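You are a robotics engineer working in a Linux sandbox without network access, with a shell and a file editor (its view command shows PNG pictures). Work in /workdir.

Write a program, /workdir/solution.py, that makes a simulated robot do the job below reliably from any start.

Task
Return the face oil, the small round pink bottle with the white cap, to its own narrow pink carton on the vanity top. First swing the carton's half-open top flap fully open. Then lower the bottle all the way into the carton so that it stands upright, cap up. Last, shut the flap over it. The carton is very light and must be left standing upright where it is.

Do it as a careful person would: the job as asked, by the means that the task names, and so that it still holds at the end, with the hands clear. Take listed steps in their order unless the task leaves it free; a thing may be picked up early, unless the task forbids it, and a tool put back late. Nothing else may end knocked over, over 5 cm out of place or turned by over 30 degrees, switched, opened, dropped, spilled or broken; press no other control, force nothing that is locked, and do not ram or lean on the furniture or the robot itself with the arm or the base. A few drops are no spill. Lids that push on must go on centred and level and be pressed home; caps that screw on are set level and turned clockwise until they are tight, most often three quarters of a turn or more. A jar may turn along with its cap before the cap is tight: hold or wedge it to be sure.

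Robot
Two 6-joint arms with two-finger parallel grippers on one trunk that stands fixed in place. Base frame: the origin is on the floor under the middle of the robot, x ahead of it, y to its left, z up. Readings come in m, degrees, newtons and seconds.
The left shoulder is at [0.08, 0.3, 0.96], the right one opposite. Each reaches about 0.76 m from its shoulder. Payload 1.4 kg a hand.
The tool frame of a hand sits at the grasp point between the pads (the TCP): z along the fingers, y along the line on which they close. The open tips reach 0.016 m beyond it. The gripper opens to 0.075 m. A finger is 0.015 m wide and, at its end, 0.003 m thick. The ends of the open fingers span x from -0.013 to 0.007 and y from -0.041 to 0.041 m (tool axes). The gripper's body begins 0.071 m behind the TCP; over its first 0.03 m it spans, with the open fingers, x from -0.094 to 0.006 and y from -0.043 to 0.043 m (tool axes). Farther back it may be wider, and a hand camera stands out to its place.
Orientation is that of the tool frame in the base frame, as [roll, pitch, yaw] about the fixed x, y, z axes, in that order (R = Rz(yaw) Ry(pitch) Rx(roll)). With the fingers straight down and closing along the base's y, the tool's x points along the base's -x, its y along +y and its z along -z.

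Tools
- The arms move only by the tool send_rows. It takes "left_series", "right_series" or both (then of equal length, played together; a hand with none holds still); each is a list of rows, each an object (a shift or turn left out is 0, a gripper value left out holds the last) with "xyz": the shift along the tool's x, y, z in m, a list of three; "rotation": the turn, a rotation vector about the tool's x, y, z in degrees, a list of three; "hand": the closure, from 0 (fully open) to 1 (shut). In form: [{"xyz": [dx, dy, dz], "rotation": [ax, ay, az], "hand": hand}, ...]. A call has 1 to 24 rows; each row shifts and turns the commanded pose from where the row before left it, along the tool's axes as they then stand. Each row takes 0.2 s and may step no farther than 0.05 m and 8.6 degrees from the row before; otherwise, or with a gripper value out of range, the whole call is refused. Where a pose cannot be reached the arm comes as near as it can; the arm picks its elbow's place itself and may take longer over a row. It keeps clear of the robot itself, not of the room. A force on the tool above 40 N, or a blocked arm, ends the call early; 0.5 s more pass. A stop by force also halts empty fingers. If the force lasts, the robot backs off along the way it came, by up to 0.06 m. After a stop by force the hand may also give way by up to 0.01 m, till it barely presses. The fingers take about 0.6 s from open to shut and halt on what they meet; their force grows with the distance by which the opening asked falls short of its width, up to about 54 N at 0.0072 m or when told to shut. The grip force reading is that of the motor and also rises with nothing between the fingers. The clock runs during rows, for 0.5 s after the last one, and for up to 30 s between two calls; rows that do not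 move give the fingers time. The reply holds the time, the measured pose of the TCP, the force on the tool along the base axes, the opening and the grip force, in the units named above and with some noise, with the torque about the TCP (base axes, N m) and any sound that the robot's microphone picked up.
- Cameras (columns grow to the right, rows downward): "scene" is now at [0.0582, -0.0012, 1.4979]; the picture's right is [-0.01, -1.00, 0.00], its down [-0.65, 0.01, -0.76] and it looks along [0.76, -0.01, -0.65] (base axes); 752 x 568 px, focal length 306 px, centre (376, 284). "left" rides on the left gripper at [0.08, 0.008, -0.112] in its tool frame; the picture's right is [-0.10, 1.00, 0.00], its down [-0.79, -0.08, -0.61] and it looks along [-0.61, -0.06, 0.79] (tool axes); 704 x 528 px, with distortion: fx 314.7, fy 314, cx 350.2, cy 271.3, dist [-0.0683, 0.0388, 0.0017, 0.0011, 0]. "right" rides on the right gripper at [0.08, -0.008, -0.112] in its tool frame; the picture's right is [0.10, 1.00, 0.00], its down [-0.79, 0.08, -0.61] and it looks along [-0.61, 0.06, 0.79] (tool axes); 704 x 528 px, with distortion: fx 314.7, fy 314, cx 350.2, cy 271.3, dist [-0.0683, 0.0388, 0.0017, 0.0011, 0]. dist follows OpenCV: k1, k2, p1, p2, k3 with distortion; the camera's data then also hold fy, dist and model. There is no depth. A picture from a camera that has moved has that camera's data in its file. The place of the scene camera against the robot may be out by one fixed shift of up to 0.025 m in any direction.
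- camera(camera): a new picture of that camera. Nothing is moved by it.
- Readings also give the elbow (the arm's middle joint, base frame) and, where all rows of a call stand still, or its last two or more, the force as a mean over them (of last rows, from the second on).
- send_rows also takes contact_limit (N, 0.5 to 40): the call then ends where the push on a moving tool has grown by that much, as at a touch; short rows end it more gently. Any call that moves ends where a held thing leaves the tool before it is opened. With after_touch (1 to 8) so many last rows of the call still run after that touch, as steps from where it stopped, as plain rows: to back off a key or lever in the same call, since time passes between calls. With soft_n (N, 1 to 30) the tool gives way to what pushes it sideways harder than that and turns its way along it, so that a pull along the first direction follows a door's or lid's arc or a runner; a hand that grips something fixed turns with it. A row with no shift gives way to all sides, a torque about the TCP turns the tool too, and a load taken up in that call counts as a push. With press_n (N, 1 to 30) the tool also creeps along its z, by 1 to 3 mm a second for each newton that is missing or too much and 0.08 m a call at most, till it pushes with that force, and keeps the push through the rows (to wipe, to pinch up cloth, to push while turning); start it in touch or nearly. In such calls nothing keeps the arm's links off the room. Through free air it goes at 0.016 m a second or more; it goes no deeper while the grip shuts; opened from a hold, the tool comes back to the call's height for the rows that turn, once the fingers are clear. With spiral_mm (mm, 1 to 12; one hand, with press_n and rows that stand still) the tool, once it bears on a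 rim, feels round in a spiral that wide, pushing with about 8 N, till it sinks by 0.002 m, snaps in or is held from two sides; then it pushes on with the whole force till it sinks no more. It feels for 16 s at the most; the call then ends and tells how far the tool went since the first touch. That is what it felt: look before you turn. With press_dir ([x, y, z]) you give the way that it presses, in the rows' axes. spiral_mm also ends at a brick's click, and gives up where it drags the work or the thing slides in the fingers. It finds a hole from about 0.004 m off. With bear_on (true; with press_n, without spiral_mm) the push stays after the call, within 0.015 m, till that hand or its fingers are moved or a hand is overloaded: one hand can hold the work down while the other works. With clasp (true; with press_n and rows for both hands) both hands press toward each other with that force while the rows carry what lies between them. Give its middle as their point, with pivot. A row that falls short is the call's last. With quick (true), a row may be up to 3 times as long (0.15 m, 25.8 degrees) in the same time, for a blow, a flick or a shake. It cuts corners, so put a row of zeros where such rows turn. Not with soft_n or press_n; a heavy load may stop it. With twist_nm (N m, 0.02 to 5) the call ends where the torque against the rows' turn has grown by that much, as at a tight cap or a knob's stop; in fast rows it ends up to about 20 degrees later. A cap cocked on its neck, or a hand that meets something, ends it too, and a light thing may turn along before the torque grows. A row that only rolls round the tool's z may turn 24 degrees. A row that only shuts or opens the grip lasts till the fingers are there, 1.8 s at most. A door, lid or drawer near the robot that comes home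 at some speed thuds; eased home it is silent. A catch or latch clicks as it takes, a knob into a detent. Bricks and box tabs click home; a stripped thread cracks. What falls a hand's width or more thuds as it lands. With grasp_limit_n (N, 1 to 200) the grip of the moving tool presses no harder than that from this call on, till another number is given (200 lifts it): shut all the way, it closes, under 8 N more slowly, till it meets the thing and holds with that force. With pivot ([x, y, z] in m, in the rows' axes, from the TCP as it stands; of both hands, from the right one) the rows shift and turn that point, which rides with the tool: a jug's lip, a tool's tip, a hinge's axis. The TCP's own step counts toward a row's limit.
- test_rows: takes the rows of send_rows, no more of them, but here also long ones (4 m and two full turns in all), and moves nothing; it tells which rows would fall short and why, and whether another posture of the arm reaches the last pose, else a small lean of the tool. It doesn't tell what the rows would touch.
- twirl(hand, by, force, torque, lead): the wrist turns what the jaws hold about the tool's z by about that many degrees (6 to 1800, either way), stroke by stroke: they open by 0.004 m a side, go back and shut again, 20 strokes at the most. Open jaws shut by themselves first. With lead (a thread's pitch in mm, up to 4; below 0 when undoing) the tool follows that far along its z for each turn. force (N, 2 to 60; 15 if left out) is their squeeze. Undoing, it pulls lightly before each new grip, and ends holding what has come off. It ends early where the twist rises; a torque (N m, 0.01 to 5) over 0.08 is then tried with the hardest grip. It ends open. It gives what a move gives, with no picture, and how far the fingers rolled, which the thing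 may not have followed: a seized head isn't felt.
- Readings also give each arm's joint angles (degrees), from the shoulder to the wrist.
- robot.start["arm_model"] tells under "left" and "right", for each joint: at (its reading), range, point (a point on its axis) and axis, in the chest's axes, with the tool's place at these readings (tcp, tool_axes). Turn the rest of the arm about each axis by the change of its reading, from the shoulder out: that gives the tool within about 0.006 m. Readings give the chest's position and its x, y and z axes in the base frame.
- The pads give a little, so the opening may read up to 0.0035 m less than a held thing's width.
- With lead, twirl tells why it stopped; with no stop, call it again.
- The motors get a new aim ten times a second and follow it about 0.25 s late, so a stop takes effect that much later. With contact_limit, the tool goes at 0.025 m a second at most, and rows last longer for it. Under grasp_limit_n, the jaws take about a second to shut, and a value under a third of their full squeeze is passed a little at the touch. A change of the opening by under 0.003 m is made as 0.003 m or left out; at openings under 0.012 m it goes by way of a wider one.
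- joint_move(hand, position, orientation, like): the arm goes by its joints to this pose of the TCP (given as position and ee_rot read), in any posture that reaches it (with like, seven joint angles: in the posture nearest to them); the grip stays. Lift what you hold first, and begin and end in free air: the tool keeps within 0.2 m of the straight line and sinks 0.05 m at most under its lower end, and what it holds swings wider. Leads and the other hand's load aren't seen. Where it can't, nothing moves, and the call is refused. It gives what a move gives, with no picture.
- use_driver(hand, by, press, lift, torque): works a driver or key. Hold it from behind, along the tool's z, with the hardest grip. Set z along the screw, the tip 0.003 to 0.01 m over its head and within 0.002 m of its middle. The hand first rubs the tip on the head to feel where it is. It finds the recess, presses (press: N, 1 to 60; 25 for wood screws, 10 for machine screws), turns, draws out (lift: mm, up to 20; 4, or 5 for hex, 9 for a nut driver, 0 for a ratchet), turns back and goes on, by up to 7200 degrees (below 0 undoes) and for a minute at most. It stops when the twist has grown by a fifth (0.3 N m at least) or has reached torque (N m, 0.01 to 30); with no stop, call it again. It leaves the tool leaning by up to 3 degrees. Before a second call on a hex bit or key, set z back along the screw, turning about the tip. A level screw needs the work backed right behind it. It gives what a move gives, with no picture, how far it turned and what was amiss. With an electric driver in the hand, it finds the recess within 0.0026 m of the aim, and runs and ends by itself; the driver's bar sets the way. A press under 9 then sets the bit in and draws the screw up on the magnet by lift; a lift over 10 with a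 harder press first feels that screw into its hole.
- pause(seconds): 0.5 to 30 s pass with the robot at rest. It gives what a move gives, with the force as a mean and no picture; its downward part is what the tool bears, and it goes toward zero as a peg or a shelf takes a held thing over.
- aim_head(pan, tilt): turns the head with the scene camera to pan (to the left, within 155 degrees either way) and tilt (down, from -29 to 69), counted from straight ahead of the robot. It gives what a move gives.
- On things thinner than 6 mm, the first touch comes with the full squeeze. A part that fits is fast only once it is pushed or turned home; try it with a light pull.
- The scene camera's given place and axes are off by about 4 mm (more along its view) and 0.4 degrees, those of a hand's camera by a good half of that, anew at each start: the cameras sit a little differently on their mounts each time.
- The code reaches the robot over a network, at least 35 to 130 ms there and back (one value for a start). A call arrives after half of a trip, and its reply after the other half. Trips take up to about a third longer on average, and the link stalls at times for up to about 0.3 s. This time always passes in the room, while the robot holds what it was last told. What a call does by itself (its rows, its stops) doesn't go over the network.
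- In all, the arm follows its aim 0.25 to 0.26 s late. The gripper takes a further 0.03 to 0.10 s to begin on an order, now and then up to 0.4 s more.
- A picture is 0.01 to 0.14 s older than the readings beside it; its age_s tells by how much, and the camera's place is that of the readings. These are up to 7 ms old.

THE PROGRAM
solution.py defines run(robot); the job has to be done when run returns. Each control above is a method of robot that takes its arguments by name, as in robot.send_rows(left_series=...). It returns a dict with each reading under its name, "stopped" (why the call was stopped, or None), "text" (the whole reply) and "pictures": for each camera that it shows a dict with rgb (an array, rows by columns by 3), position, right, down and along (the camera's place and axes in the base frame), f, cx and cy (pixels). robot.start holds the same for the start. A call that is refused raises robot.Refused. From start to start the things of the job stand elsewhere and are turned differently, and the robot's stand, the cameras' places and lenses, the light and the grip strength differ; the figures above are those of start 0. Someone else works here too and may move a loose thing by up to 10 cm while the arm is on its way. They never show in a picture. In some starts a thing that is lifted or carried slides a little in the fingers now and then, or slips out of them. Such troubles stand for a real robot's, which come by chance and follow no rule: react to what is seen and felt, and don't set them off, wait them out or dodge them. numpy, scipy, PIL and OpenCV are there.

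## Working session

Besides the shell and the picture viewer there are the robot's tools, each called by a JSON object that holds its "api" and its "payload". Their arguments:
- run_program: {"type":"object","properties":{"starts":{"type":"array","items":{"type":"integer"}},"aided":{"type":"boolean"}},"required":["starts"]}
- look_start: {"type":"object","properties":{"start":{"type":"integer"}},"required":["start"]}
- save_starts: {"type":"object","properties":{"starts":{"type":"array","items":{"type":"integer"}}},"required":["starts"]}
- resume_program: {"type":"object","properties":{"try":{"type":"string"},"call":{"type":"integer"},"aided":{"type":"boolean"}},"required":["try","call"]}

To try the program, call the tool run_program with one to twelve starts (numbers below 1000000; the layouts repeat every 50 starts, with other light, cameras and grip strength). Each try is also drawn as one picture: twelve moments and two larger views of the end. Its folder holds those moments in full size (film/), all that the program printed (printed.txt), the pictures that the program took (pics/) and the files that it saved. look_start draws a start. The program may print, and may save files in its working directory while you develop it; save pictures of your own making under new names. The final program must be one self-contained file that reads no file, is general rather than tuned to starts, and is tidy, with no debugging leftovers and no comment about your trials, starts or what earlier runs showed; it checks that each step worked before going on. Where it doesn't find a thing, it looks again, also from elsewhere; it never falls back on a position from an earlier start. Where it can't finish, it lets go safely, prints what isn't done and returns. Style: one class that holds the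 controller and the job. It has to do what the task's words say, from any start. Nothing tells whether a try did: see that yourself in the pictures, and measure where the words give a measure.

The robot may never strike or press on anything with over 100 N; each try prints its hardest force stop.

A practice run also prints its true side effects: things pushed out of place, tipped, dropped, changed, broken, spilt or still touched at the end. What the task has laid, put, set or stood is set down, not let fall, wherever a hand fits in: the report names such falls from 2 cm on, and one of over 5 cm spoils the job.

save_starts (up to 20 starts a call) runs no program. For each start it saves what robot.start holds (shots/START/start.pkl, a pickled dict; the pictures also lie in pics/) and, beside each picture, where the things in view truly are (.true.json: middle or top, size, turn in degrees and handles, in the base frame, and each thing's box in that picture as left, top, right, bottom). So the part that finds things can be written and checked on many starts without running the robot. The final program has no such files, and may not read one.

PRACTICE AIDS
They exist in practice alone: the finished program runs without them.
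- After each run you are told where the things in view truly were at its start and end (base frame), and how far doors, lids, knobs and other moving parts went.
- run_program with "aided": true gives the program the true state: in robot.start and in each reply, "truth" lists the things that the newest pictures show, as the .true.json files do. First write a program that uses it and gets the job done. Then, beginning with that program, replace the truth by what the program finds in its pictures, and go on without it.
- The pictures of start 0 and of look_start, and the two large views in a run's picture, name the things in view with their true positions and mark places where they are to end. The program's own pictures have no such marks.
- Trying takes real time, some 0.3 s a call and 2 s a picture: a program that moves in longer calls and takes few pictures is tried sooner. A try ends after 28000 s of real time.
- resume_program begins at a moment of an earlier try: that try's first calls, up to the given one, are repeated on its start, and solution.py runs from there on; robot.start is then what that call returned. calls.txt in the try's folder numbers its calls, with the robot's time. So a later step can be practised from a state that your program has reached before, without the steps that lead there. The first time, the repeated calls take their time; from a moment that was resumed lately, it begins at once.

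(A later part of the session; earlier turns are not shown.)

View /workdir/runs/018_start24/film.png

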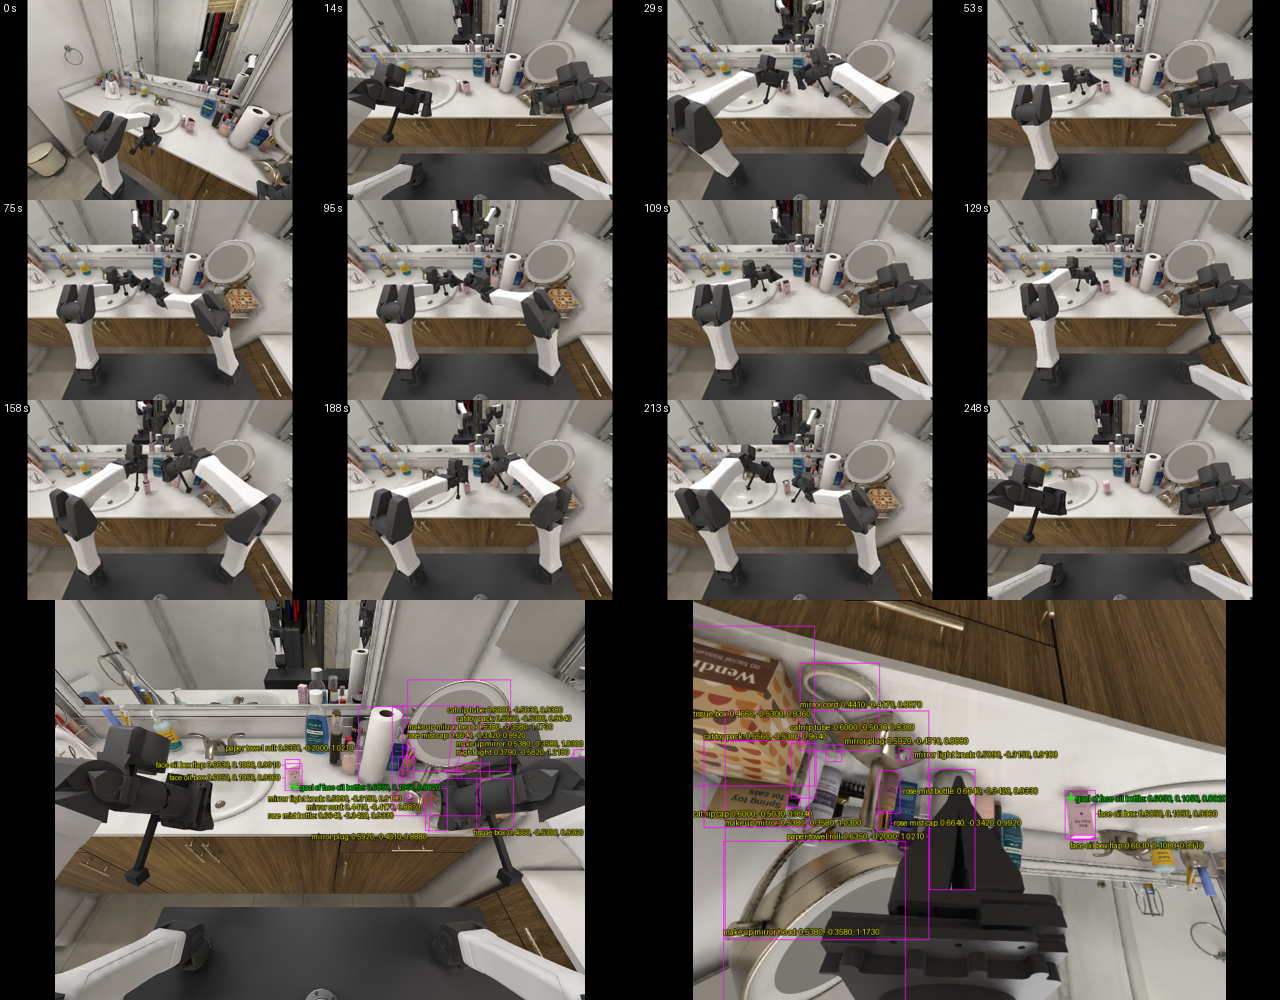

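{"api": "run_program", "payload": {"starts": [1,8,12,20,26,33,44,47], "aided": true}}

```text
start 1: the program ran to its end; ended at 123 s after 68 calls; force stops 0; side effects: mirror head was changed; picture: runs/019_start1/film.png
truly, at the start (base frame, m): face oil box flap middle [0.538, -0.066, 1.009], turned to 45.0 degrees (shut 0.0, open 160.0); face oil bottle middle [0.518, 0.158, 0.922], turned -48.0 degrees; oil box top [0.542, -0.066, 0.882], turned 90.0 degrees; mirror cord middle [0.441, -0.417, 0.887]; mirror light knob middle [0.509, -0.315, 0.918], turned to 0.0 degrees (shut 0.0, open 90.0); makeup mirror middle [0.538, -0.358, 1.03], turned -146.0 degrees; face oil cap middle [0.518, 0.158, 0.971], turned -48.0 degrees; tissue box middle [0.466, -0.53, 0.936], turned -90.0 degrees; right vanity drawer middle [0.572, -0.333, 0.752], slid to 0.0 (shut 0.0, open 0.36); mirror plug middle [0.592, -0.451, 0.888], turned -108.0 degrees; face oil box middle [0.542, -0.066, 0.936], turned 90.0 degrees; cat toy pack middle [0.556, -0.538, 0.964], turned -98.0 degrees; catnip tube middle [0.6, -0.503, 0.938], turned -120.0 degrees; rose mist bottle middle [0.664, -0.342, 0.933], turned -125.0 degrees; paper towel roll middle [0.635, -0.2, 1.021], turned 110.0 degrees; makeup mirror head middle [0.538, -0.358, 1.173], turned to 37.0 degrees (shut -20.0, open 200.0)
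truly, at the end (base frame, m): face oil box flap middle [0.545, -0.066, 0.991], turned to -0.0 degrees (shut 0.0, open 160.0); face oil bottle middle [0.518, 0.158, 0.922], turned -48.0 degrees; oil box top [0.542, -0.066, 0.882], turned 90.0 degrees; face oil cap middle [0.518, 0.158, 0.971], turned -48.0 degrees; mirror light knob middle [0.512, -0.311, 0.918], turned to 0.0 degrees (shut 0.0, open 90.0); makeup mirror head middle [0.539, -0.355, 1.173], turned to 26.6 degrees (shut -20.0, open 200.0); mirror cord middle [0.441, -0.415, 0.887]; makeup mirror middle [0.539, -0.355, 1.03], turned -148.0 degrees; tissue box middle [0.466, -0.53, 0.936], turned -90.0 degrees; night light middle [0.379, -0.582, 1.218], turned 180.0 degrees; face oil box middle [0.542, -0.066, 0.936], turned 90.0 degrees; paper towel roll middle [0.635, -0.2, 1.021], turned 110.0 degrees; rose mist cap middle [0.664, -0.342, 0.992], turned -125.0 degrees; catnip cap middle [0.6, -0.503, 0.994], turned -120.0 degrees; mirror plug middle [0.592, -0.451, 0.888], turned -108.0 degrees; cat toy pack middle [0.556, -0.538, 0.964], turned -98.0 degrees
truly, parts that move: face oil box flap turns from 0 (shut) to 160 (open) degrees: 45 at the start, -0 to 45 on the way, -0 at the end; mirror light knob turns from 0 (shut) to 90 (open) degrees: 0 at the start, 0 to 0 on the way, 0 at the end; right vanity drawer slides from 0 (shut) to 360 (open) mm: 0 at the start, 0 to 0 on the way, 0 at the end; makeup mirror head turns from -20 (shut) to 200 (open) degrees: 37 at the start, 26.6 to 37 on the way, 26.6 at the end; pink lotion spray button slides from 0 (shut) to 5 (open) mm: -0 at the start, -0 to -0 on the way, -0 at the end; black body mist spray button slides from 0 (shut) to 5 (open) mm: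 -0 at the start, -0 to -0 on the way, -0 at the end; night light switch slides from 0 (shut) to 10 (open) mm: 0 at the start, 0 to 0 on the way, 0 at the end; eye wash box flap turns from 0 (shut) to 160 (open) degrees: -0 at the start, -0 to -0 on the way, -0 at the end
While opening the flap: the hands can't get at the flap.
While opening the flap: the hands can't get at the flap.
While opening the flap: the hands can't get at the flap.
While opening the flap: the hands can't get at the flap.
Not done: opening the flap, lowering the bottle into the carton, shutting the flap.

start 8: the program ran to its end; ended at 347 s after 192 calls; force stops 0; side effects: none; picture: runs/019_start8/film.png
truly, at the start (base frame, m): face oil box flap middle [0.602, -0.013, 1.009], turned to 45.0 degrees (shut 0.0, open 160.0); face oil bottle middle [0.623, 0.075, 0.922], turned 133.0 degrees; oil box top [0.604, -0.01, 0.882], turned 146.0 degrees; mirror cord middle [0.441, -0.417, 0.887]; mirror light knob middle [0.509, -0.315, 0.918], turned to 0.0 degrees (shut 0.0, open 90.0); makeup mirror middle [0.538, -0.358, 1.03], turned -146.0 degrees; tissue box middle [0.466, -0.53, 0.936], turned -90.0 degrees; right vanity drawer middle [0.572, -0.333, 0.752], slid to 0.0 (shut 0.0, open 0.36); mirror plug middle [0.592, -0.451, 0.888], turned -108.0 degrees; cat toy pack middle [0.556, -0.538, 0.964], turned -98.0 degrees; catnip tube middle [0.6, -0.503, 0.938], turned -120.0 degrees; rose mist bottle middle [0.664, -0.342, 0.933], turned -125.0 degrees; paper towel roll middle [0.635, -0.2, 1.021], turned 110.0 degrees; makeup mirror head middle [0.538, -0.358, 1.173], turned to 37.0 degrees (shut -20.0, open 200.0); rose mist cap middle [0.664, -0.342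, 0.992], turned -125.0 degrees; face oil cap middle [0.623, 0.075, 0.971], turned 133.0 degrees
truly, at the end (base frame, m): face oil box flap middle [0.61, -0.008, 0.991], turned to -0.0 degrees (shut 0.0, open 160.0); oil box top [0.609, -0.011, 0.882], turned 155.0 degrees; makeup mirror head middle [0.538, -0.359, 1.173], turned to 37.0 degrees (shut -20.0, open 200.0); mirror light knob middle [0.509, -0.316, 0.918], turned to 0.0 degrees (shut 0.0, open 90.0); mirror cord middle [0.441, -0.417, 0.887]; makeup mirror middle [0.538, -0.359, 1.03], turned -146.0 degrees; night light switch middle [0.384, -0.561, 1.178], slid to 0.0 (shut 0.0, open 0.01); night light middle [0.379, -0.582, 1.218], turned 180.0 degrees; tissue box middle [0.466, -0.53, 0.936], turned -90.0 degrees; paper towel roll middle [0.635, -0.2, 1.021], turned 110.0 degrees; rose mist cap middle [0.664, -0.342, 0.992], turned -125.0 degrees; catnip cap middle [0.6, -0.503, 0.994], turned -120.0 degrees; mirror plug middle [0.592, -0.451, 0.888], turned -108.0 degrees; rose mist bottle middle [0.664, -0.342, 0.933], turned -125.0 degrees; cat toy pack middle [0.556, -0.538, 0.964], turned -98.0 degrees; catnip tube middle [0.6, -0.503, 0.938], turned -120.0 degrees
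truly, parts that move: face oil box flap turns from 0 (shut) to 160 (open) degrees: 45 at the start, -0 to 160 on the way, -0 at the end; mirror light knob turns from 0 (shut) to 90 (open) degrees: 0 at the start, 0 to 0 on the way, 0 at the end; right vanity drawer slides from 0 (shut) to 360 (open) mm: 0 at the start, 0 to 0 on the way, 0 at the end; makeup mirror head turns from -20 (shut) to 200 (open) degrees: 37 at the start, 37 to 37 on the way, 37 at the end; night light switch slides from 0 (shut) to 10 (open) mm: 0 at the start, 0 to 0 on the way, 0 at the end; eye wash box flap turns from 0 (shut) to 160 (open) degrees: -0 at the start, -0 to -0 on the way, -0 at the end; pink lotion spray button slides from 0 (shut) to 5 (open) mm: -0 at the start, -0 to -0 on the way, -0 at the end; black body mist spray button slides from 0 (shut) to 5 (open) mm: -0 at the start, -0 to -0 on the way, -0 at the end
While lowering the bottle into the carton: the carton isn't where it was.
Done.

start 12: the program ran to its end; ended at 319 s after 179 calls; force stops 0; side effects: none; picture: runs/019_start12/film.png
truly, at the start (base frame, m): face oil box flap middle [0.489, -0.045, 1.009], turned to 45.0 degrees (shut 0.0, open 160.0); face oil bottle middle [0.528, 0.223, 0.922], turned 135.0 degrees; oil box top [0.493, -0.045, 0.882], turned 85.0 degrees; mirror cord middle [0.391, -0.367, 0.887]; makeup mirror middle [0.488, -0.308, 1.03], turned -146.0 degrees; face oil cap middle [0.528, 0.223, 0.971], turned 135.0 degrees; right vanity drawer middle [0.522, -0.283, 0.752], slid to 0.0 (shut 0.0, open 0.36); tissue box middle [0.416, -0.48, 0.936], turned -90.0 degrees; mirror plug middle [0.542, -0.401, 0.888], turned -108.0 degrees; face oil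 box middle [0.493, -0.045, 0.936], turned 85.0 degrees; cat toy pack middle [0.506, -0.488, 0.964], turned -98.0 degrees; rose mist bottle middle [0.614, -0.292, 0.933], turned -125.0 degrees; catnip tube middle [0.55, -0.453, 0.938], turned -120.0 degrees; paper towel roll middle [0.585, -0.15, 1.021], turned 110.0 degrees; makeup mirror head middle [0.488, -0.308, 1.173], turned to 37.0 degrees (shut -20.0, open 200.0); eye wash box middle [0.656, -0.258, 0.936], turned -95.0 degrees
truly, at the end (base frame, m): face oil box flap middle [0.498, -0.044, 0.991], turned to -0.0 degrees (shut 0.0, open 160.0); oil box top [0.495, -0.043, 0.882], turned 84.0 degrees; makeup mirror head middle [0.488, -0.308, 1.173], turned to 30.7 degrees (shut -20.0, open 200.0); mirror light knob middle [0.459, -0.265, 0.918], turned to 0.0 degrees (shut 0.0, open 90.0); mirror cord middle [0.391, -0.367, 0.887]; makeup mirror middle [0.488, -0.308, 1.03], turned -146.0 degrees; tissue box middle [0.416, -0.48, 0.936], turned -90.0 degrees; paper towel roll middle [0.585, -0.15, 1.021], turned 110.0 degrees; face oil box middle [0.495, -0.043, 0.936], turned 84.0 degrees; catnip cap middle [0.55, -0.453, 0.994], turned -120.0 degrees; rose mist cap middle [0.614, -0.292, 0.992], turned -125.0 degrees; mirror plug middle [0.542, -0.401, 0.888], turned -108.0 degrees; cat toy pack middle [0.506, -0.488, 0.964], turned -98.0 degrees; catnip tube middle [0.55, -0.453, 0.938], turned -120.0 degrees; rose mist bottle middle [0.614, -0.292, 0.933], turned -125.0 degrees; micellar water cap middle [0.6, -0.455, 1.0], turned -120.0 degrees
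truly, parts that move: face oil box flap turns from 0 (shut) to 160 (open) degrees: 45 at the start, -0 to 160 on the way, -0 at the end; right vanity drawer slides from 0 (shut) to 360 (open) mm: 0 at the start, 0 to 0 on the way, 0 at the end; makeup mirror head turns from -20 (shut) to 200 (open) degrees: 37 at the start, 30.7 to 37.2 on the way, 30.7 at the end; eye wash box flap turns from 0 (shut) to 160 (open) degrees: -0 at the start, -0 to -0 on the way, -0 at the end; mirror light knob turns from 0 (shut) to 90 (open) degrees: 0 at the start, 0 to 0 on the way, 0 at the end; pink lotion spray button slides from 0 (shut) to 5 (open) mm: -0 at the start, -0 to -0 on the way, -0 at the end; black body mist spray button slides from 0 (shut) to 5 (open) mm: -0 at the start, -0 to -0 on the way, -0 at the end; night light switch slides from 0 (shut) to 10 (open) mm: 0 at the start, 0 to 0 on the way, 0 at the end
Done.

start 20: the program ran to its end; ended at 249 s after 143 calls; force stops 0; side effects: none; picture: runs/019_start20/film.png
truly, at the start (base frame, m): face oil box flap middle [0.643, -0.027, 1.009], turned to 45.0 degrees (shut 0.0, open 160.0); face oil bottle middle [0.462, -0.001, 0.922], turned 46.0 degrees; oil box top [0.643, -0.031, 0.882], turned -7.0 degrees; mirror light knob middle [0.509, -0.415, 0.918], turned to 0.0 degrees (shut 0.0, open 90.0); mirror cord middle [0.441, -0.517, 0.887]; makeup mirror middle [0.538, -0.458, 1.03], turned -146.0 degrees; right vanity drawer middle [0.572, -0.433, 0.752], slid to 0.0 (shut 0.0, open 0.36); face oil cap middle [0.462, -0.001, 0.971], turned 46.0 degrees; paper towel roll middle [0.635, -0.3, 1.021], turned 110.0 degrees; tissue box middle [0.466, -0.63, 0.936],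 turned -90.0 degrees; mirror plug middle [0.592, -0.551, 0.888], turned -108.0 degrees; rose mist bottle middle [0.664, -0.442, 0.933], turned -125.0 degrees; pink lotion bottle middle [0.688, -0.214, 0.937], turned -96.0 degrees; rose mist cap middle [0.664, -0.442, 0.992], turned -125.0 degrees; makeup mirror head middle [0.538, -0.458, 1.173], turned to 37.0 degrees (shut -20.0, open 200.0); pink lotion cap middle [0.688, -0.214, 0.998], turned -96.0 degrees
truly, at the end (base frame, m): face oil box flap middle [0.643, -0.034, 0.991], turned to -0.0 degrees (shut 0.0, open 160.0); oil box top [0.643, -0.031, 0.882], turned -7.0 degrees; mirror light knob middle [0.509, -0.415, 0.918], turned to 0.0 degrees (shut 0.0, open 90.0); makeup mirror head middle [0.538, -0.458, 1.173], turned to 37.0 degrees (shut -20.0, open 200.0); mirror cord middle [0.441, -0.517, 0.887]; makeup mirror middle [0.538, -0.458, 1.03], turned -146.0 degrees; paper towel roll middle [0.635, -0.3, 1.021], turned 110.0 degrees; pink lotion spray button middle [0.688, -0.214, 1.006], slid to -0.0 (shut 0.0, open 0.005); pink lotion cap middle [0.688, -0.214, 0.998], turned -96.0 degrees; tissue box middle [0.466, -0.63, 0.936], turned -90.0 degrees; rose mist cap middle [0.664, -0.442, 0.992], turned -125.0 degrees; pink lotion bottle middle [0.688, -0.214, 0.937], turned -96.0 degrees
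truly, parts that move: face oil box flap turns from 0 (shut) to 160 (open) degrees: 45 at the start, -0 to 160 on the way, -0 at the end; mirror light knob turns from 0 (shut) to 90 (open) degrees: 0 at the start, 0 to 0 on the way, 0 at the end; right vanity drawer slides from 0 (shut) to 360 (open) mm: 0 at the start, 0 to 0 on the way, 0 at the end; makeup mirror head turns from -20 (shut) to 200 (open) degrees: 37 at the start, 37 to 37 on the way, 37 at the end; pink lotion spray button slides from 0 (shut) to 5 (open) mm: -0 at the start, -0 to -0 on the way, -0 at the end; night light switch slides from 0 (shut) to 10 (open) mm: 0 at the start, 0 to 0 on the way, 0 at the end; black body mist spray button slides from 0 (shut) to 5 (open) mm: -0 at the start, -0 to -0 on the way, -0 at the end; hair mist spray button slides from 0 (shut) to 5 (open) mm: -0 at the start, -0 to -0 on the way, -0 at the end
Done.

start 26: the program ran to its end; ended at 201 s after 100 calls; force stops 0; side effects: face oil/cap is still touched; picture: runs/019_start26/film.png
truly, at the start (base frame, m): face oil box flap middle [0.525, 0.075, 1.009], turned to 45.0 degrees (shut 0.0, open 160.0); face oil bottle middle [0.547, 0.226, 0.922], turned 151.0 degrees; oil box top [0.526, 0.079, 0.882], turned 158.0 degrees; mirror cord middle [0.391, -0.367, 0.887]; makeup mirror middle [0.488, -0.308, 1.03], turned -146.0 degrees; right vanity drawer middle [0.522, -0.283, 0.752], slid to 0.0 (shut 0.0, open 0.36); face oil cap middle [0.547, 0.226, 0.971], turned 151.0 degrees; tissue box middle [0.416, -0.48, 0.936], turned -90.0 degrees; mirror plug middle [0.542, -0.401, 0.888], turned -108.0 degrees; face oil box middle [0.526, 0.079, 0.936], turned 158.0 degrees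; rose mist bottle middle [0.614, -0.292, 0.933], turned -125.0 degrees; cat toy pack middle [0.506, -0.488, 0.964], turned -98.0 degrees; catnip tube middle [0.55, -0.453, 0.938], turned -120.0 degrees; paper towel roll middle [0.585, -0.15, 1.021], turned 110.0 degrees; rose mist cap middle [0.614, -0.292, 0.992], turned -125.0 degrees; makeup mirror head middle [0.488, -0.308, 1.173], turned to 37.0 degrees (shut -20.0, open 200.0)
truly, at the end (base frame, m): face oil box flap middle [0.508, 0.037, 1.0], turned to 160.0 degrees (shut 0.0, open 160.0); face oil bottle middle [0.263, 0.271, 1.02], turned 147.0 degrees; oil box top [0.526, 0.079, 0.882], turned 158.0 degrees; face oil cap middle [0.285, 0.267, 1.063], turned 147.0 degrees; makeup mirror head middle [0.488, -0.308, 1.173], turned to 36.9 degrees (shut -20.0, open 200.0); mirror cord middle [0.391, -0.367, 0.887]; mirror light knob middle [0.459, -0.265, 0.918], turned to 0.0 degrees (shut 0.0, open 90.0); makeup mirror middle [0.488, -0.308, 1.03], turned -146.0 degrees; tissue box middle [0.416, -0.48, 0.936], turned -90.0 degrees; catnip cap middle [0.55, -0.453, 0.994], turned -120.0 degrees; paper towel roll middle [0.585, -0.15, 1.021], turned 110.0 degrees; face oil box middle [0.526, 0.079, 0.936], turned 158.0 degrees; rose mist cap middle [0.614, -0.292, 0.992], turned -125.0 degrees; mirror plug middle [0.542, -0.401, 0.888], turned -108.0 degrees; cat toy pack middle [0.506, -0.488, 0.964], turned -98.0 degrees; catnip tube middle [0.55, -0.453, 0.938], turned -120.0 degrees
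truly, parts that move: face oil box flap turns from 0 (shut) to 160 (open) degrees: 45 at the start, 44.9 to 160 on the way, 160 at the end; right vanity drawer slides from 0 (shut) to 360 (open) mm: 0 at the start, 0 to 0 on the way, 0 at the end; makeup mirror head turns from -20 (shut) to 200 (open) degrees: 37 at the start, 36.9 to 37 on the way, 36.9 at the end; eye wash box flap turns from 0 (shut) to 160 (open) degrees: -0 at the start, -0 to -0 on the way, -0 at the end; mirror light knob turns from 0 (shut) to 90 (open) degrees: 0 at the start, 0 to 0 on the way, 0 at the end; pink lotion spray button slides from 0 (shut) to 5 (open) mm: -0 at the start, -0 to -0 on the way, -0 at the end; black body mist spray button slides from 0 (shut) to 5 (open) mm: -0 at the start, -0 to -0 on the way, -0 at the end; hair mist spray button slides from 0 (shut) to 5 (open) mm: -0 at the start, -0 to -0 on the way, -0 at the end
While lowering the bottle into the carton: the right hand has no clear way.
While lowering the bottle into the carton: the right hand has no clear way.
While lowering the bottle into the carton: the right hand has no clear way.
While lowering the bottle into the carton: the right hand has no clear way.
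Not done: lowering the bottle into the carton, shutting the flap.

start 33: the program ran to its end; ended at 111 s after 62 calls; force stops 0; side effects: none; picture: runs/019_start33/film.png
truly, at the start (base frame, m): face oil box flap middle [0.616, 0.047, 1.009], turned to 45.0 degrees (shut 0.0, open 160.0); face oil bottle middle [0.542, -0.038, 0.922], turned 138.0 degrees; oil box top [0.619, 0.045, 0.882], turned 54.0 degrees; mirror light knob middle [0.509, -0.415, 0.918], turned to 0.0 degrees (shut 0.0, open 90.0); mirror cord middle [0.441, -0.517, 0.887]; makeup mirror middle [0.538, -0.458, 1.03], turned -146.0 degrees; right vanity drawer middle [0.572, -0.433, 0.752], slid to 0.0 (shut 0.0, open 0.36); paper towel roll middle [0.635, -0.3, 1.021], turned 110.0 degrees; face oil cap middle [0.542, -0.038, 0.971], turned 138.0 degrees; tissue box middle [0.466, -0.63, 0.936], turned -90.0 degrees; mirror plug middle [0.592, -0.551, 0.888], turned -108.0 degrees; rose mist bottle middle [0.664, -0.442, 0.933], turned -125.0 degrees; pink lotion bottle middle [0.688, -0.214, 0.937], turned -96.0 degrees; rose mist cap middle [0.664, -0.442, 0.992], turned -125.0 degrees; makeup mirror head middle [0.538, -0.458, 1.173], turned to 37.0 degrees (shut -20.0, open 200.0); pink lotion cap middle [0.688, -0.214, 0.998], turned -96.0 degrees
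truly, at the end (base frame, m): face oil box flap middle [0.616, 0.047, 1.009], turned to 45.0 degrees (shut 0.0, open 160.0); face oil bottle middle [0.542, -0.038, 0.922], turned 138.0 degrees; oil box top [0.619, 0.045, 0.882], turned 54.0 degrees; mirror light knob middle [0.509, -0.415, 0.918], turned to 0.0 degrees (shut 0.0, open 90.0); makeup mirror head middle [0.538, -0.458, 1.173], turned to 37.0 degrees (shut -20.0, open 200.0); mirror cord middle [0.441, -0.517, 0.887]; makeup mirror middle [0.538, -0.458, 1.03], turned -146.0 degrees; paper towel roll middle [0.635, -0.3, 1.021], turned 110.0 degrees; face oil cap middle [0.542, -0.038, 0.971], turned 138.0 degrees; pink lotion spray button middle [0.688, -0.214, 1.006], slid to -0.0 (shut 0.0, open 0.005); pink lotion cap middle [0.688, -0.214, 0.998], turned -96.0 degrees; rose mist cap middle [0.664, -0.442, 0.992], turned -125.0 degrees; tissue box middle [0.466, -0.63, 0.936], turned -90.0 degrees; pink lotion bottle middle [0.688, -0.214, 0.937], turned -96.0 degrees; rose mist bottle middle [0.664, -0.442, 0.933], turned -125.0 degrees; eye wash box flap middle [0.703, -0.408, 0.991], turned to -0.0 degrees (shut 0.0, open 160.0)
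truly, parts that move: face oil box flap turns from 0 (shut) to 160 (open) degrees: 45 at the start, 45 to 45 on the way, 45 at the end; mirror light knob turns from 0 (shut) to 90 (open) degrees: 0 at the start, 0 to 0 on the way, 0 at the end; right vanity drawer slides from 0 (shut) to 360 (open) mm: 0 at the start, 0 to 0 on the way, 0 at the end; makeup mirror head turns from -20 (shut) to 200 (open) degrees: 37 at the start, 37 to 37 on the way, 37 at the end; pink lotion spray button slides from 0 (shut) to 5 (open) mm: -0 at the start, -0 to -0 on the way, -0 at the end; black body mist spray button slides from 0 (shut) to 5 (open) mm: -0 at the start, -0 to -0 on the way, -0 at the end; cold tap lever turns from 0 (shut) to 75 (open) degrees: 0 at the start, 0 to 0 on the way, 0 at the end; eye wash box flap turns from 0 (shut) to 160 (open) degrees: -0 at the start, -0 to -0 on the way, -0 at the end
While finding the things: the carton isn't where it was.
While finding the things: the carton isn't where it was.
While finding the things: the carton isn't where it was.
While finding the things: the carton isn't where it was.
Not done: finding the things, opening the flap, lowering the bottle into the carton, shutting the flap.

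start 44: the program ran to its end; ended at 242 s after 146 calls; force stops 0; side effects: none; picture: runs/019_start44/film.png
truly, at the start (base frame, m): face oil box flap middle [0.568, -0.077, 1.009], turned to 45.0 degrees (shut 0.0, open 160.0); face oil bottle middle [0.559, 0.079, 0.922], turned -155.0 degrees; oil box top [0.572, -0.077, 0.882], turned 90.0 degrees; mirror light knob middle [0.509, -0.415, 0.918], turned to 0.0 degrees (shut 0.0, open 90.0); mirror cord middle [0.441, -0.517, 0.887]; makeup mirror middle [0.538, -0.458, 1.03], turned -146.0 degrees; right vanity drawer middle [0.572, -0.433, 0.752], slid to 0.0 (shut 0.0, open 0.36); face oil cap middle [0.559, 0.079, 0.971], turned -155.0 degrees; face oil box middle [0.572, -0.077, 0.936], turned 90.0 degrees; paper towel roll middle [0.635, -0.3, 1.021], turned 110.0 degrees; mirror plug middle [0.592, -0.551, 0.888], turned -108.0 degrees; rose mist bottle middle [0.664, -0.442, 0.933], turned -125.0 degrees; pink lotion bottle middle [0.688, -0.214, 0.937], turned -96.0 degrees; rose mist cap middle [0.664, -0.442, 0.992], turned -125.0 degrees; makeup mirror head middle [0.538, -0.458, 1.173], turned to 37.0 degrees (shut -20.0, open 200.0); pink lotion cap middle [0.688, -0.214, 0.998], turned -96.0 degrees
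truly, at the end (base frame, m): face oil box flap middle [0.571, -0.079, 0.991], turned to -0.0 degrees (shut 0.0, open 160.0); oil box top [0.568, -0.079, 0.882], turned 87.0 degrees; mirror light knob middle [0.509, -0.415, 0.918], turned to 0.0 degrees (shut 0.0, open 90.0); makeup mirror head middle [0.538, -0.458, 1.173], turned to 37.0 degrees (shut -20.0, open 200.0); mirror cord middle [0.441, -0.517, 0.887]; makeup mirror middle [0.538, -0.458, 1.03], turned -146.0 degrees; paper towel roll middle [0.635, -0.3, 1.021], turned 110.0 degrees; face oil box middle [0.568, -0.079, 0.936], turned 87.0 degrees; pink lotion spray button middle [0.688, -0.214, 1.006], slid to -0.0 (shut 0.0, open 0.005); pink lotion cap middle [0.688, -0.214, 0.998], turned -96.0 degrees; tissue box middle [0.466, -0.63, 0.936], turned -90.0 degrees; rose mist cap middle [0.664, -0.442, 0.992], turned -125.0 degrees; pink lotion bottle middle [0.688, -0.214, 0.937], turned -96.0 degrees
truly, parts that move: face oil box flap turns from 0 (shut) to 160 (open) degrees: 45 at the start, -0 to 160 on the way, -0 at the end; mirror light knob turns from 0 (shut) to 90 (open) degrees: 0 at the start, 0 to 0 on the way, 0 at the end; right vanity drawer slides from 0 (shut) to 360 (open) mm: 0 at the start, 0 to 0 on the way, 0 at the end; makeup mirror head turns from -20 (shut) to 200 (open) degrees: 37 at the start, 37 to 37 on the way, 37 at the end; pink lotion spray button slides from 0 (shut) to 5 (open) mm: -0 at the start, -0 to -0 on the way, -0 at the end; black body mist spray button slides from 0 (shut) to 5 (open) mm: -0 at the start, -0 to -0 on the way, -0 at the end; cold tap lever turns from 0 (shut) to 75 (open) degrees: 0 at the start, 0 to 0 on the way, 0 at the end
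Done.

start 47: the program ran to its end; ended at 58 s after 33 calls; force stops 0; side effects: none; picture: runs/019_start47/film.png
truly, at the start (base frame, m): face oil box flap middle [0.577, 0.096, 1.009], turned to 45.0 degrees (shut 0.0, open 160.0); face oil bottle middle [0.5, 0.064, 0.922], turned 5.0 degrees; oil box top [0.58, 0.094, 0.882], turned 57.0 degrees; mirror cord middle [0.391, -0.367, 0.887]; mirror light knob middle [0.459, -0.265, 0.918], turned to 0.0 degrees (shut 0.0, open 90.0); makeup mirror middle [0.488, -0.308, 1.03], turned -146.0 degrees; right vanity drawer middle [0.522, -0.283, 0.752], slid to 0.0 (shut 0.0, open 0.36); tissue box middle [0.416, -0.48, 0.936], turned -90.0 degrees; mirror plug middle [0.542, -0.401, 0.888], turned -108.0 degrees; face oil cap middle [0.5, 0.064, 0.971], turned 5.0 degrees; rose mist bottle middle [0.614, -0.292, 0.933], turned -125.0 degrees; cat toy pack middle [0.506, -0.488, 0.964], turned -98.0 degrees; catnip tube middle [0.55, -0.453, 0.938], turned -120.0 degrees; paper towel roll middle [0.585, -0.15, 1.021], turned 110.0 degrees; rose mist cap middle [0.614, -0.292, 0.992], turned -125.0 degrees; face oil box middle [0.58, 0.094, 0.936], turned 57.0 degrees
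truly, at the end (base frame, m): face oil box flap middle [0.577, 0.096, 1.009], turned to 45.0 degrees (shut 0.0, open 160.0); face oil bottle middle [0.5, 0.064, 0.922], turned 5.0 degrees; oil box top [0.58, 0.094, 0.882], turned 57.0 degrees; makeup mirror head middle [0.488, -0.308, 1.173], turned to 37.4 degrees (shut -20.0, open 200.0); mirror cord middle [0.391, -0.367, 0.887]; mirror light knob middle [0.459, -0.265, 0.918], turned to 0.0 degrees (shut 0.0, open 90.0); makeup mirror middle [0.488, -0.308, 1.03], turned -146.0 degrees; tissue box middle [0.416, -0.48, 0.936], turned -90.0 degrees; face oil cap middle [0.5, 0.064, 0.971], turned 5.0 degrees; paper towel roll middle [0.585, -0.15, 1.021], turned 110.0 degrees; catnip cap middle [0.55, -0.453, 0.994], turned -120.0 degrees; rose mist cap middle [0.614, -0.292, 0.992], turned -125.0 degrees; mirror plug middle [0.542, -0.401, 0.888], turned -108.0 degrees; cat toy pack middle [0.506, -0.488, 0.964], turned -98.0 degrees; catnip tube middle [0.55, -0.453, 0.938], turned -120.0 degrees; rose mist bottle middle [0.614, -0.292, 0.933], turned -125.0 degrees
truly, parts that move: face oil box flap turns from 0 (shut) to 160 (open) degrees: 45 at the start, 45 to 45 on the way, 45 at the end; mirror light knob turns from 0 (shut) to 90 (open) degrees: 0 at the start, 0 to 0 on the way, 0 at the end; right vanity drawer slides from 0 (shut) to 360 (open) mm: 0 at the start, 0 to 0 on the way, 0 at the end; makeup mirror head turns from -20 (shut) to 200 (open) degrees: 37 at the start, 37 to 37.4 on the way, 37.4 at the end; pink lotion spray button slides from 0 (shut) to 5 (open) mm: -0 at the start, -0 to -0 on the way, -0 at the end; black body mist spray button slides from 0 (shut) to 5 (open) mm: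 -0 at the start, -0 to -0 on the way, -0 at the end
While opening the flap: the hands can't get at the flap.
While opening the flap: the right hand has no clear way.
While opening the flap: the hands can't get at the flap.
While opening the flap: the hands can't get at the flap.
Not done: opening the flap, lowering the bottle into the carton, shutting the flap.
```

```bash
cd /workdir/dev; wc -l p*.py d_log.py; cat build.sh; cat p1_geo.py
```

```text
  166 p1_geo.py
  299 p2_vis.py
  108 p3_solid.py
  323 p4_core.py
  260 p5_plan.py
  281 p6_job.py
   96 d_log.py
 1533 total
#!/bin/bash
cd /workdir/dev
if [ "$1" = final ]; then cat p1_geo.py p2_vis.py p3_solid.py p4_core.py p5_plan.py p6_job.py > ../solution.py
else cat p1_geo.py p2_vis.py p3_solid.py p4_core.py p5_plan.py p6_job.py d_log.py $1 > ../solution.py; fi
python3 -m py_compile ../solution.py && wc -l ../solution.py
"""Put the face oil back into its carton: open the flap, lower the bottle in, shut the flap."""
from functools import lru_cache
from itertools import product
from types import SimpleNamespace

import cv2
import numpy as np
from scipy.spatial import ConvexHull
from scipy.spatial.transform import Rotation

UP = np.array([0.0, 0.0, 1.0])
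DEG = np.pi / 180
SIDE = {"left": 1, "right": -1}
OTHER = {"left": "right", "right": "left"}

# The things (m). Carton frame: middle of its foot, z up, x toward the flap's hinge.
TOP = 0.88
HALF_LONG, HALF_WIDE, FLOOR, RIM = 0.022, 0.019, 0.002, 0.1115
FLAP_LONG, TAB_AT, TAB_LONG, TAB_HALF = 0.044, 0.0425, 0.0118, 0.0163
FLAP_STOP = 160 * DEG
BODY_R, CAP_R, SHOULDER, CAP_FOOT, BOTTLE_H = 0.0148, 0.0119, 0.072, 0.078, 0.1048
ROLL_TOP = 1.163

# The arm (m, rad): upper arm, forearm, wrist link, TCP seen from the wrist, joint limits.
UPPER, FORE, WRIST = 0.264, 0.2522, 0.0738
TCP = np.array([0.0435, 0.0, 0.1666])
LOW = np.array([-100, -80, 20, -68, -80, -110]) * DEG
HIGH = np.array([100, 110, 155, 96, 80, 110]) * DEG
OPEN, NARROW = 0.075, 0.05
# A finger from tip to root, in tool axes: z, x of its back, x of its belly, thickness.
FINGER = np.array([[0.0162, -0.0026, 0.0056, 0.0025], [0.0054, -0.0119, 0.0056, 0.0045],
                   [-0.0086, -0.0224, 0.0056, 0.0073], [-0.0236, -0.0334, 0.0056, 0.0133],
                   [-0.0486, -0.0624, 0.0056, 0.0235], [-0.0590, -0.0940, 0.0066, 0.0260]])
TIP, TIP_CORNER = np.array([0.0015, 0, 0.0162]), np.array([0.0056, 0, 0.0162])
# Where a hand's camera sits, and a line of sight that passes under the fingers.
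LENS, SIGHT = np.array([0.0795, 0.0078, -0.1123]), np.array([-0.309, 0, 0.951])
# Where the fingertips' lowest corners go to take the bottle by its cap.
CAP_GRIP = np.array([0.003, 0, BOTTLE_H - 0.012])


# ---------------------------------------------------------------- frames and kinematics

def unit(v):
    return np.asarray(v, float) / np.linalg.norm(v)


def heading(angle):
    return np.array([np.cos(angle), np.sin(angle), 0.0])


def wrap(angle):
    return (angle + np.pi) % (2 * np.pi) - np.pi


def turn(vector):
    return cv2.Rodrigues(np.array(vector, float))[0]


def turn_vector(R):
    return Rotation.from_matrix(R).as_rotvec()


def frame(R=None, p=(0, 0, 0)):
    T = np.eye(4)
    T[:3, 3] = p
    if R is not None:
        T[:3, :3] = R
    return T


def twist(v):
    return frame(turn(v[3:]), v[:3])


def inverse(T):
    return frame(T[:3, :3].T, -T[:3, :3].T @ T[:3, 3])


def carry(T, points):
    return np.asarray(points) @ T[:3, :3].T + T[:3, 3]


def shifted(T, by):
    return frame(T[:3, :3], T[:3, 3] + by)


def between(A, B, share):
    return frame(A[:3, :3] @ turn(share * turn_vector(A[:3, :3].T @ B[:3, :3])),
                 A[:3, 3] + share * (B[:3, 3] - A[:3, 3]))


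def span(A, B):
    """The way from one pose to another as a length, with the turn counted in."""
    step = inverse(A) @ B
    return max(np.linalg.norm(step[:3, 3]), 0.25 * np.linalg.norm(turn_vector(step[:3, :3])), 1e-6)


def eased(length, pace):
    """Shares of a way in strides of at most pace, with shorter ones toward its end."""
    left, stride = [0.0], min(pace, 0.001)
    while left[-1] + stride < length:
        left.append(left[-1] + stride)
        stride = min(pace, 2 * stride)
    return 1 - np.array(left[::-1]) / length


def pointing(azimuth, pitch, roll=0.0):
    """Tool axes with the fingers heading along azimuth, raised by pitch from straight down."""
    return turn(azimuth * UP) @ turn([0, np.pi - pitch, 0]) @ turn(roll * UP)


def flap_frame(angle):
    return frame(turn([0, angle, 0]), [HALF_LONG, 0, RIM])


def arm_chain(hand, q):
    """Shoulder, elbow and wrist points and the tool's pose for six joint angles."""
    out = heading(q[0])
    points = [np.array([0.06, 0.3 * SIDE[hand], 0.96]) + 0.02 * out]
    for length, lean in zip((UPPER, FORE, WRIST), np.cumsum(q[1:4])):
        points.append(points[-1] + length * (np.sin(lean) * out + np.cos(lean) * UP))
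    R = turn(q[0] * UP) @ turn([0, sum(q[1:4]), 0]) @ turn([q[4], 0, 0]) @ turn(q[5] * UP)
    return np.array(points), frame(R, points[-1] + R @ TCP)


def tool_pose(hand, q):
    return arm_chain(hand, q)[1]


def joint_angles(hand, T):
    """Joint angles for a tool pose; out of reach, the elbow's angle comes out as zero."""
    R = T[:3, :3]
    wrist = T[:3, 3] - R @ TCP - [0.06, 0.3 * SIDE[hand], 0.96]
    pan = np.arctan2(wrist[1], wrist[0])
    lean = np.arctan2(R[:, 2] @ heading(pan), R[2, 2])
    lean += 2 * np.pi * (lean < -np.pi / 2)
    out, up = np.hypot(*wrist[:2]) - 0.02 - WRIST * np.sin(lean), wrist[2] - WRIST * np.cos(lean)
    bend = np.arccos(np.clip((out ** 2 + up ** 2 - UPPER ** 2 - FORE ** 2) / (2 * UPPER * FORE), -1, 1))
    lift = np.arctan2(out, up) - np.arctan2(FORE * np.sin(bend), UPPER + FORE * np.cos(bend))
    M = (turn(pan * UP) @ turn([0, lean, 0])).T @ R
    return np.array([pan, lift, bend, lean - lift - bend,
                     np.arctan2(-M[1, 2], M[2, 2]), np.arctan2(-M[0, 1], M[0, 0])])


def joint_line(hand, A, B, pace):
    """Poses on the line that is straight in the joints, about pace apart and closer toward its end."""
    a, b = joint_angles(hand, A), joint_angles(hand, B)
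    length = max(span(A, B), 0.2 * np.abs(b - a).max())
    return [tool_pose(hand, a + share * (b - a)) for share in eased(length, pace)]


def flap_angles(start, end):
    return np.linspace(start, end, max(2, int(abs(end - start) / (17 * DEG)) + 1))


def holding(held, azimuth, foot):
    """The tool's pose, heading along azimuth, that has the held bottle upright with its foot there."""
    T = inverse(held)
    return frame(turn((azimuth - np.arctan2(T[1, 2], T[0, 2])) * UP), foot) @ T


def finger_corners(opening, side):
    return np.array([[x, side * (opening / 2 + y), z] for z, back, belly, thick in FINGER
                     for x in (back, belly) for y in (0, thick)])
```

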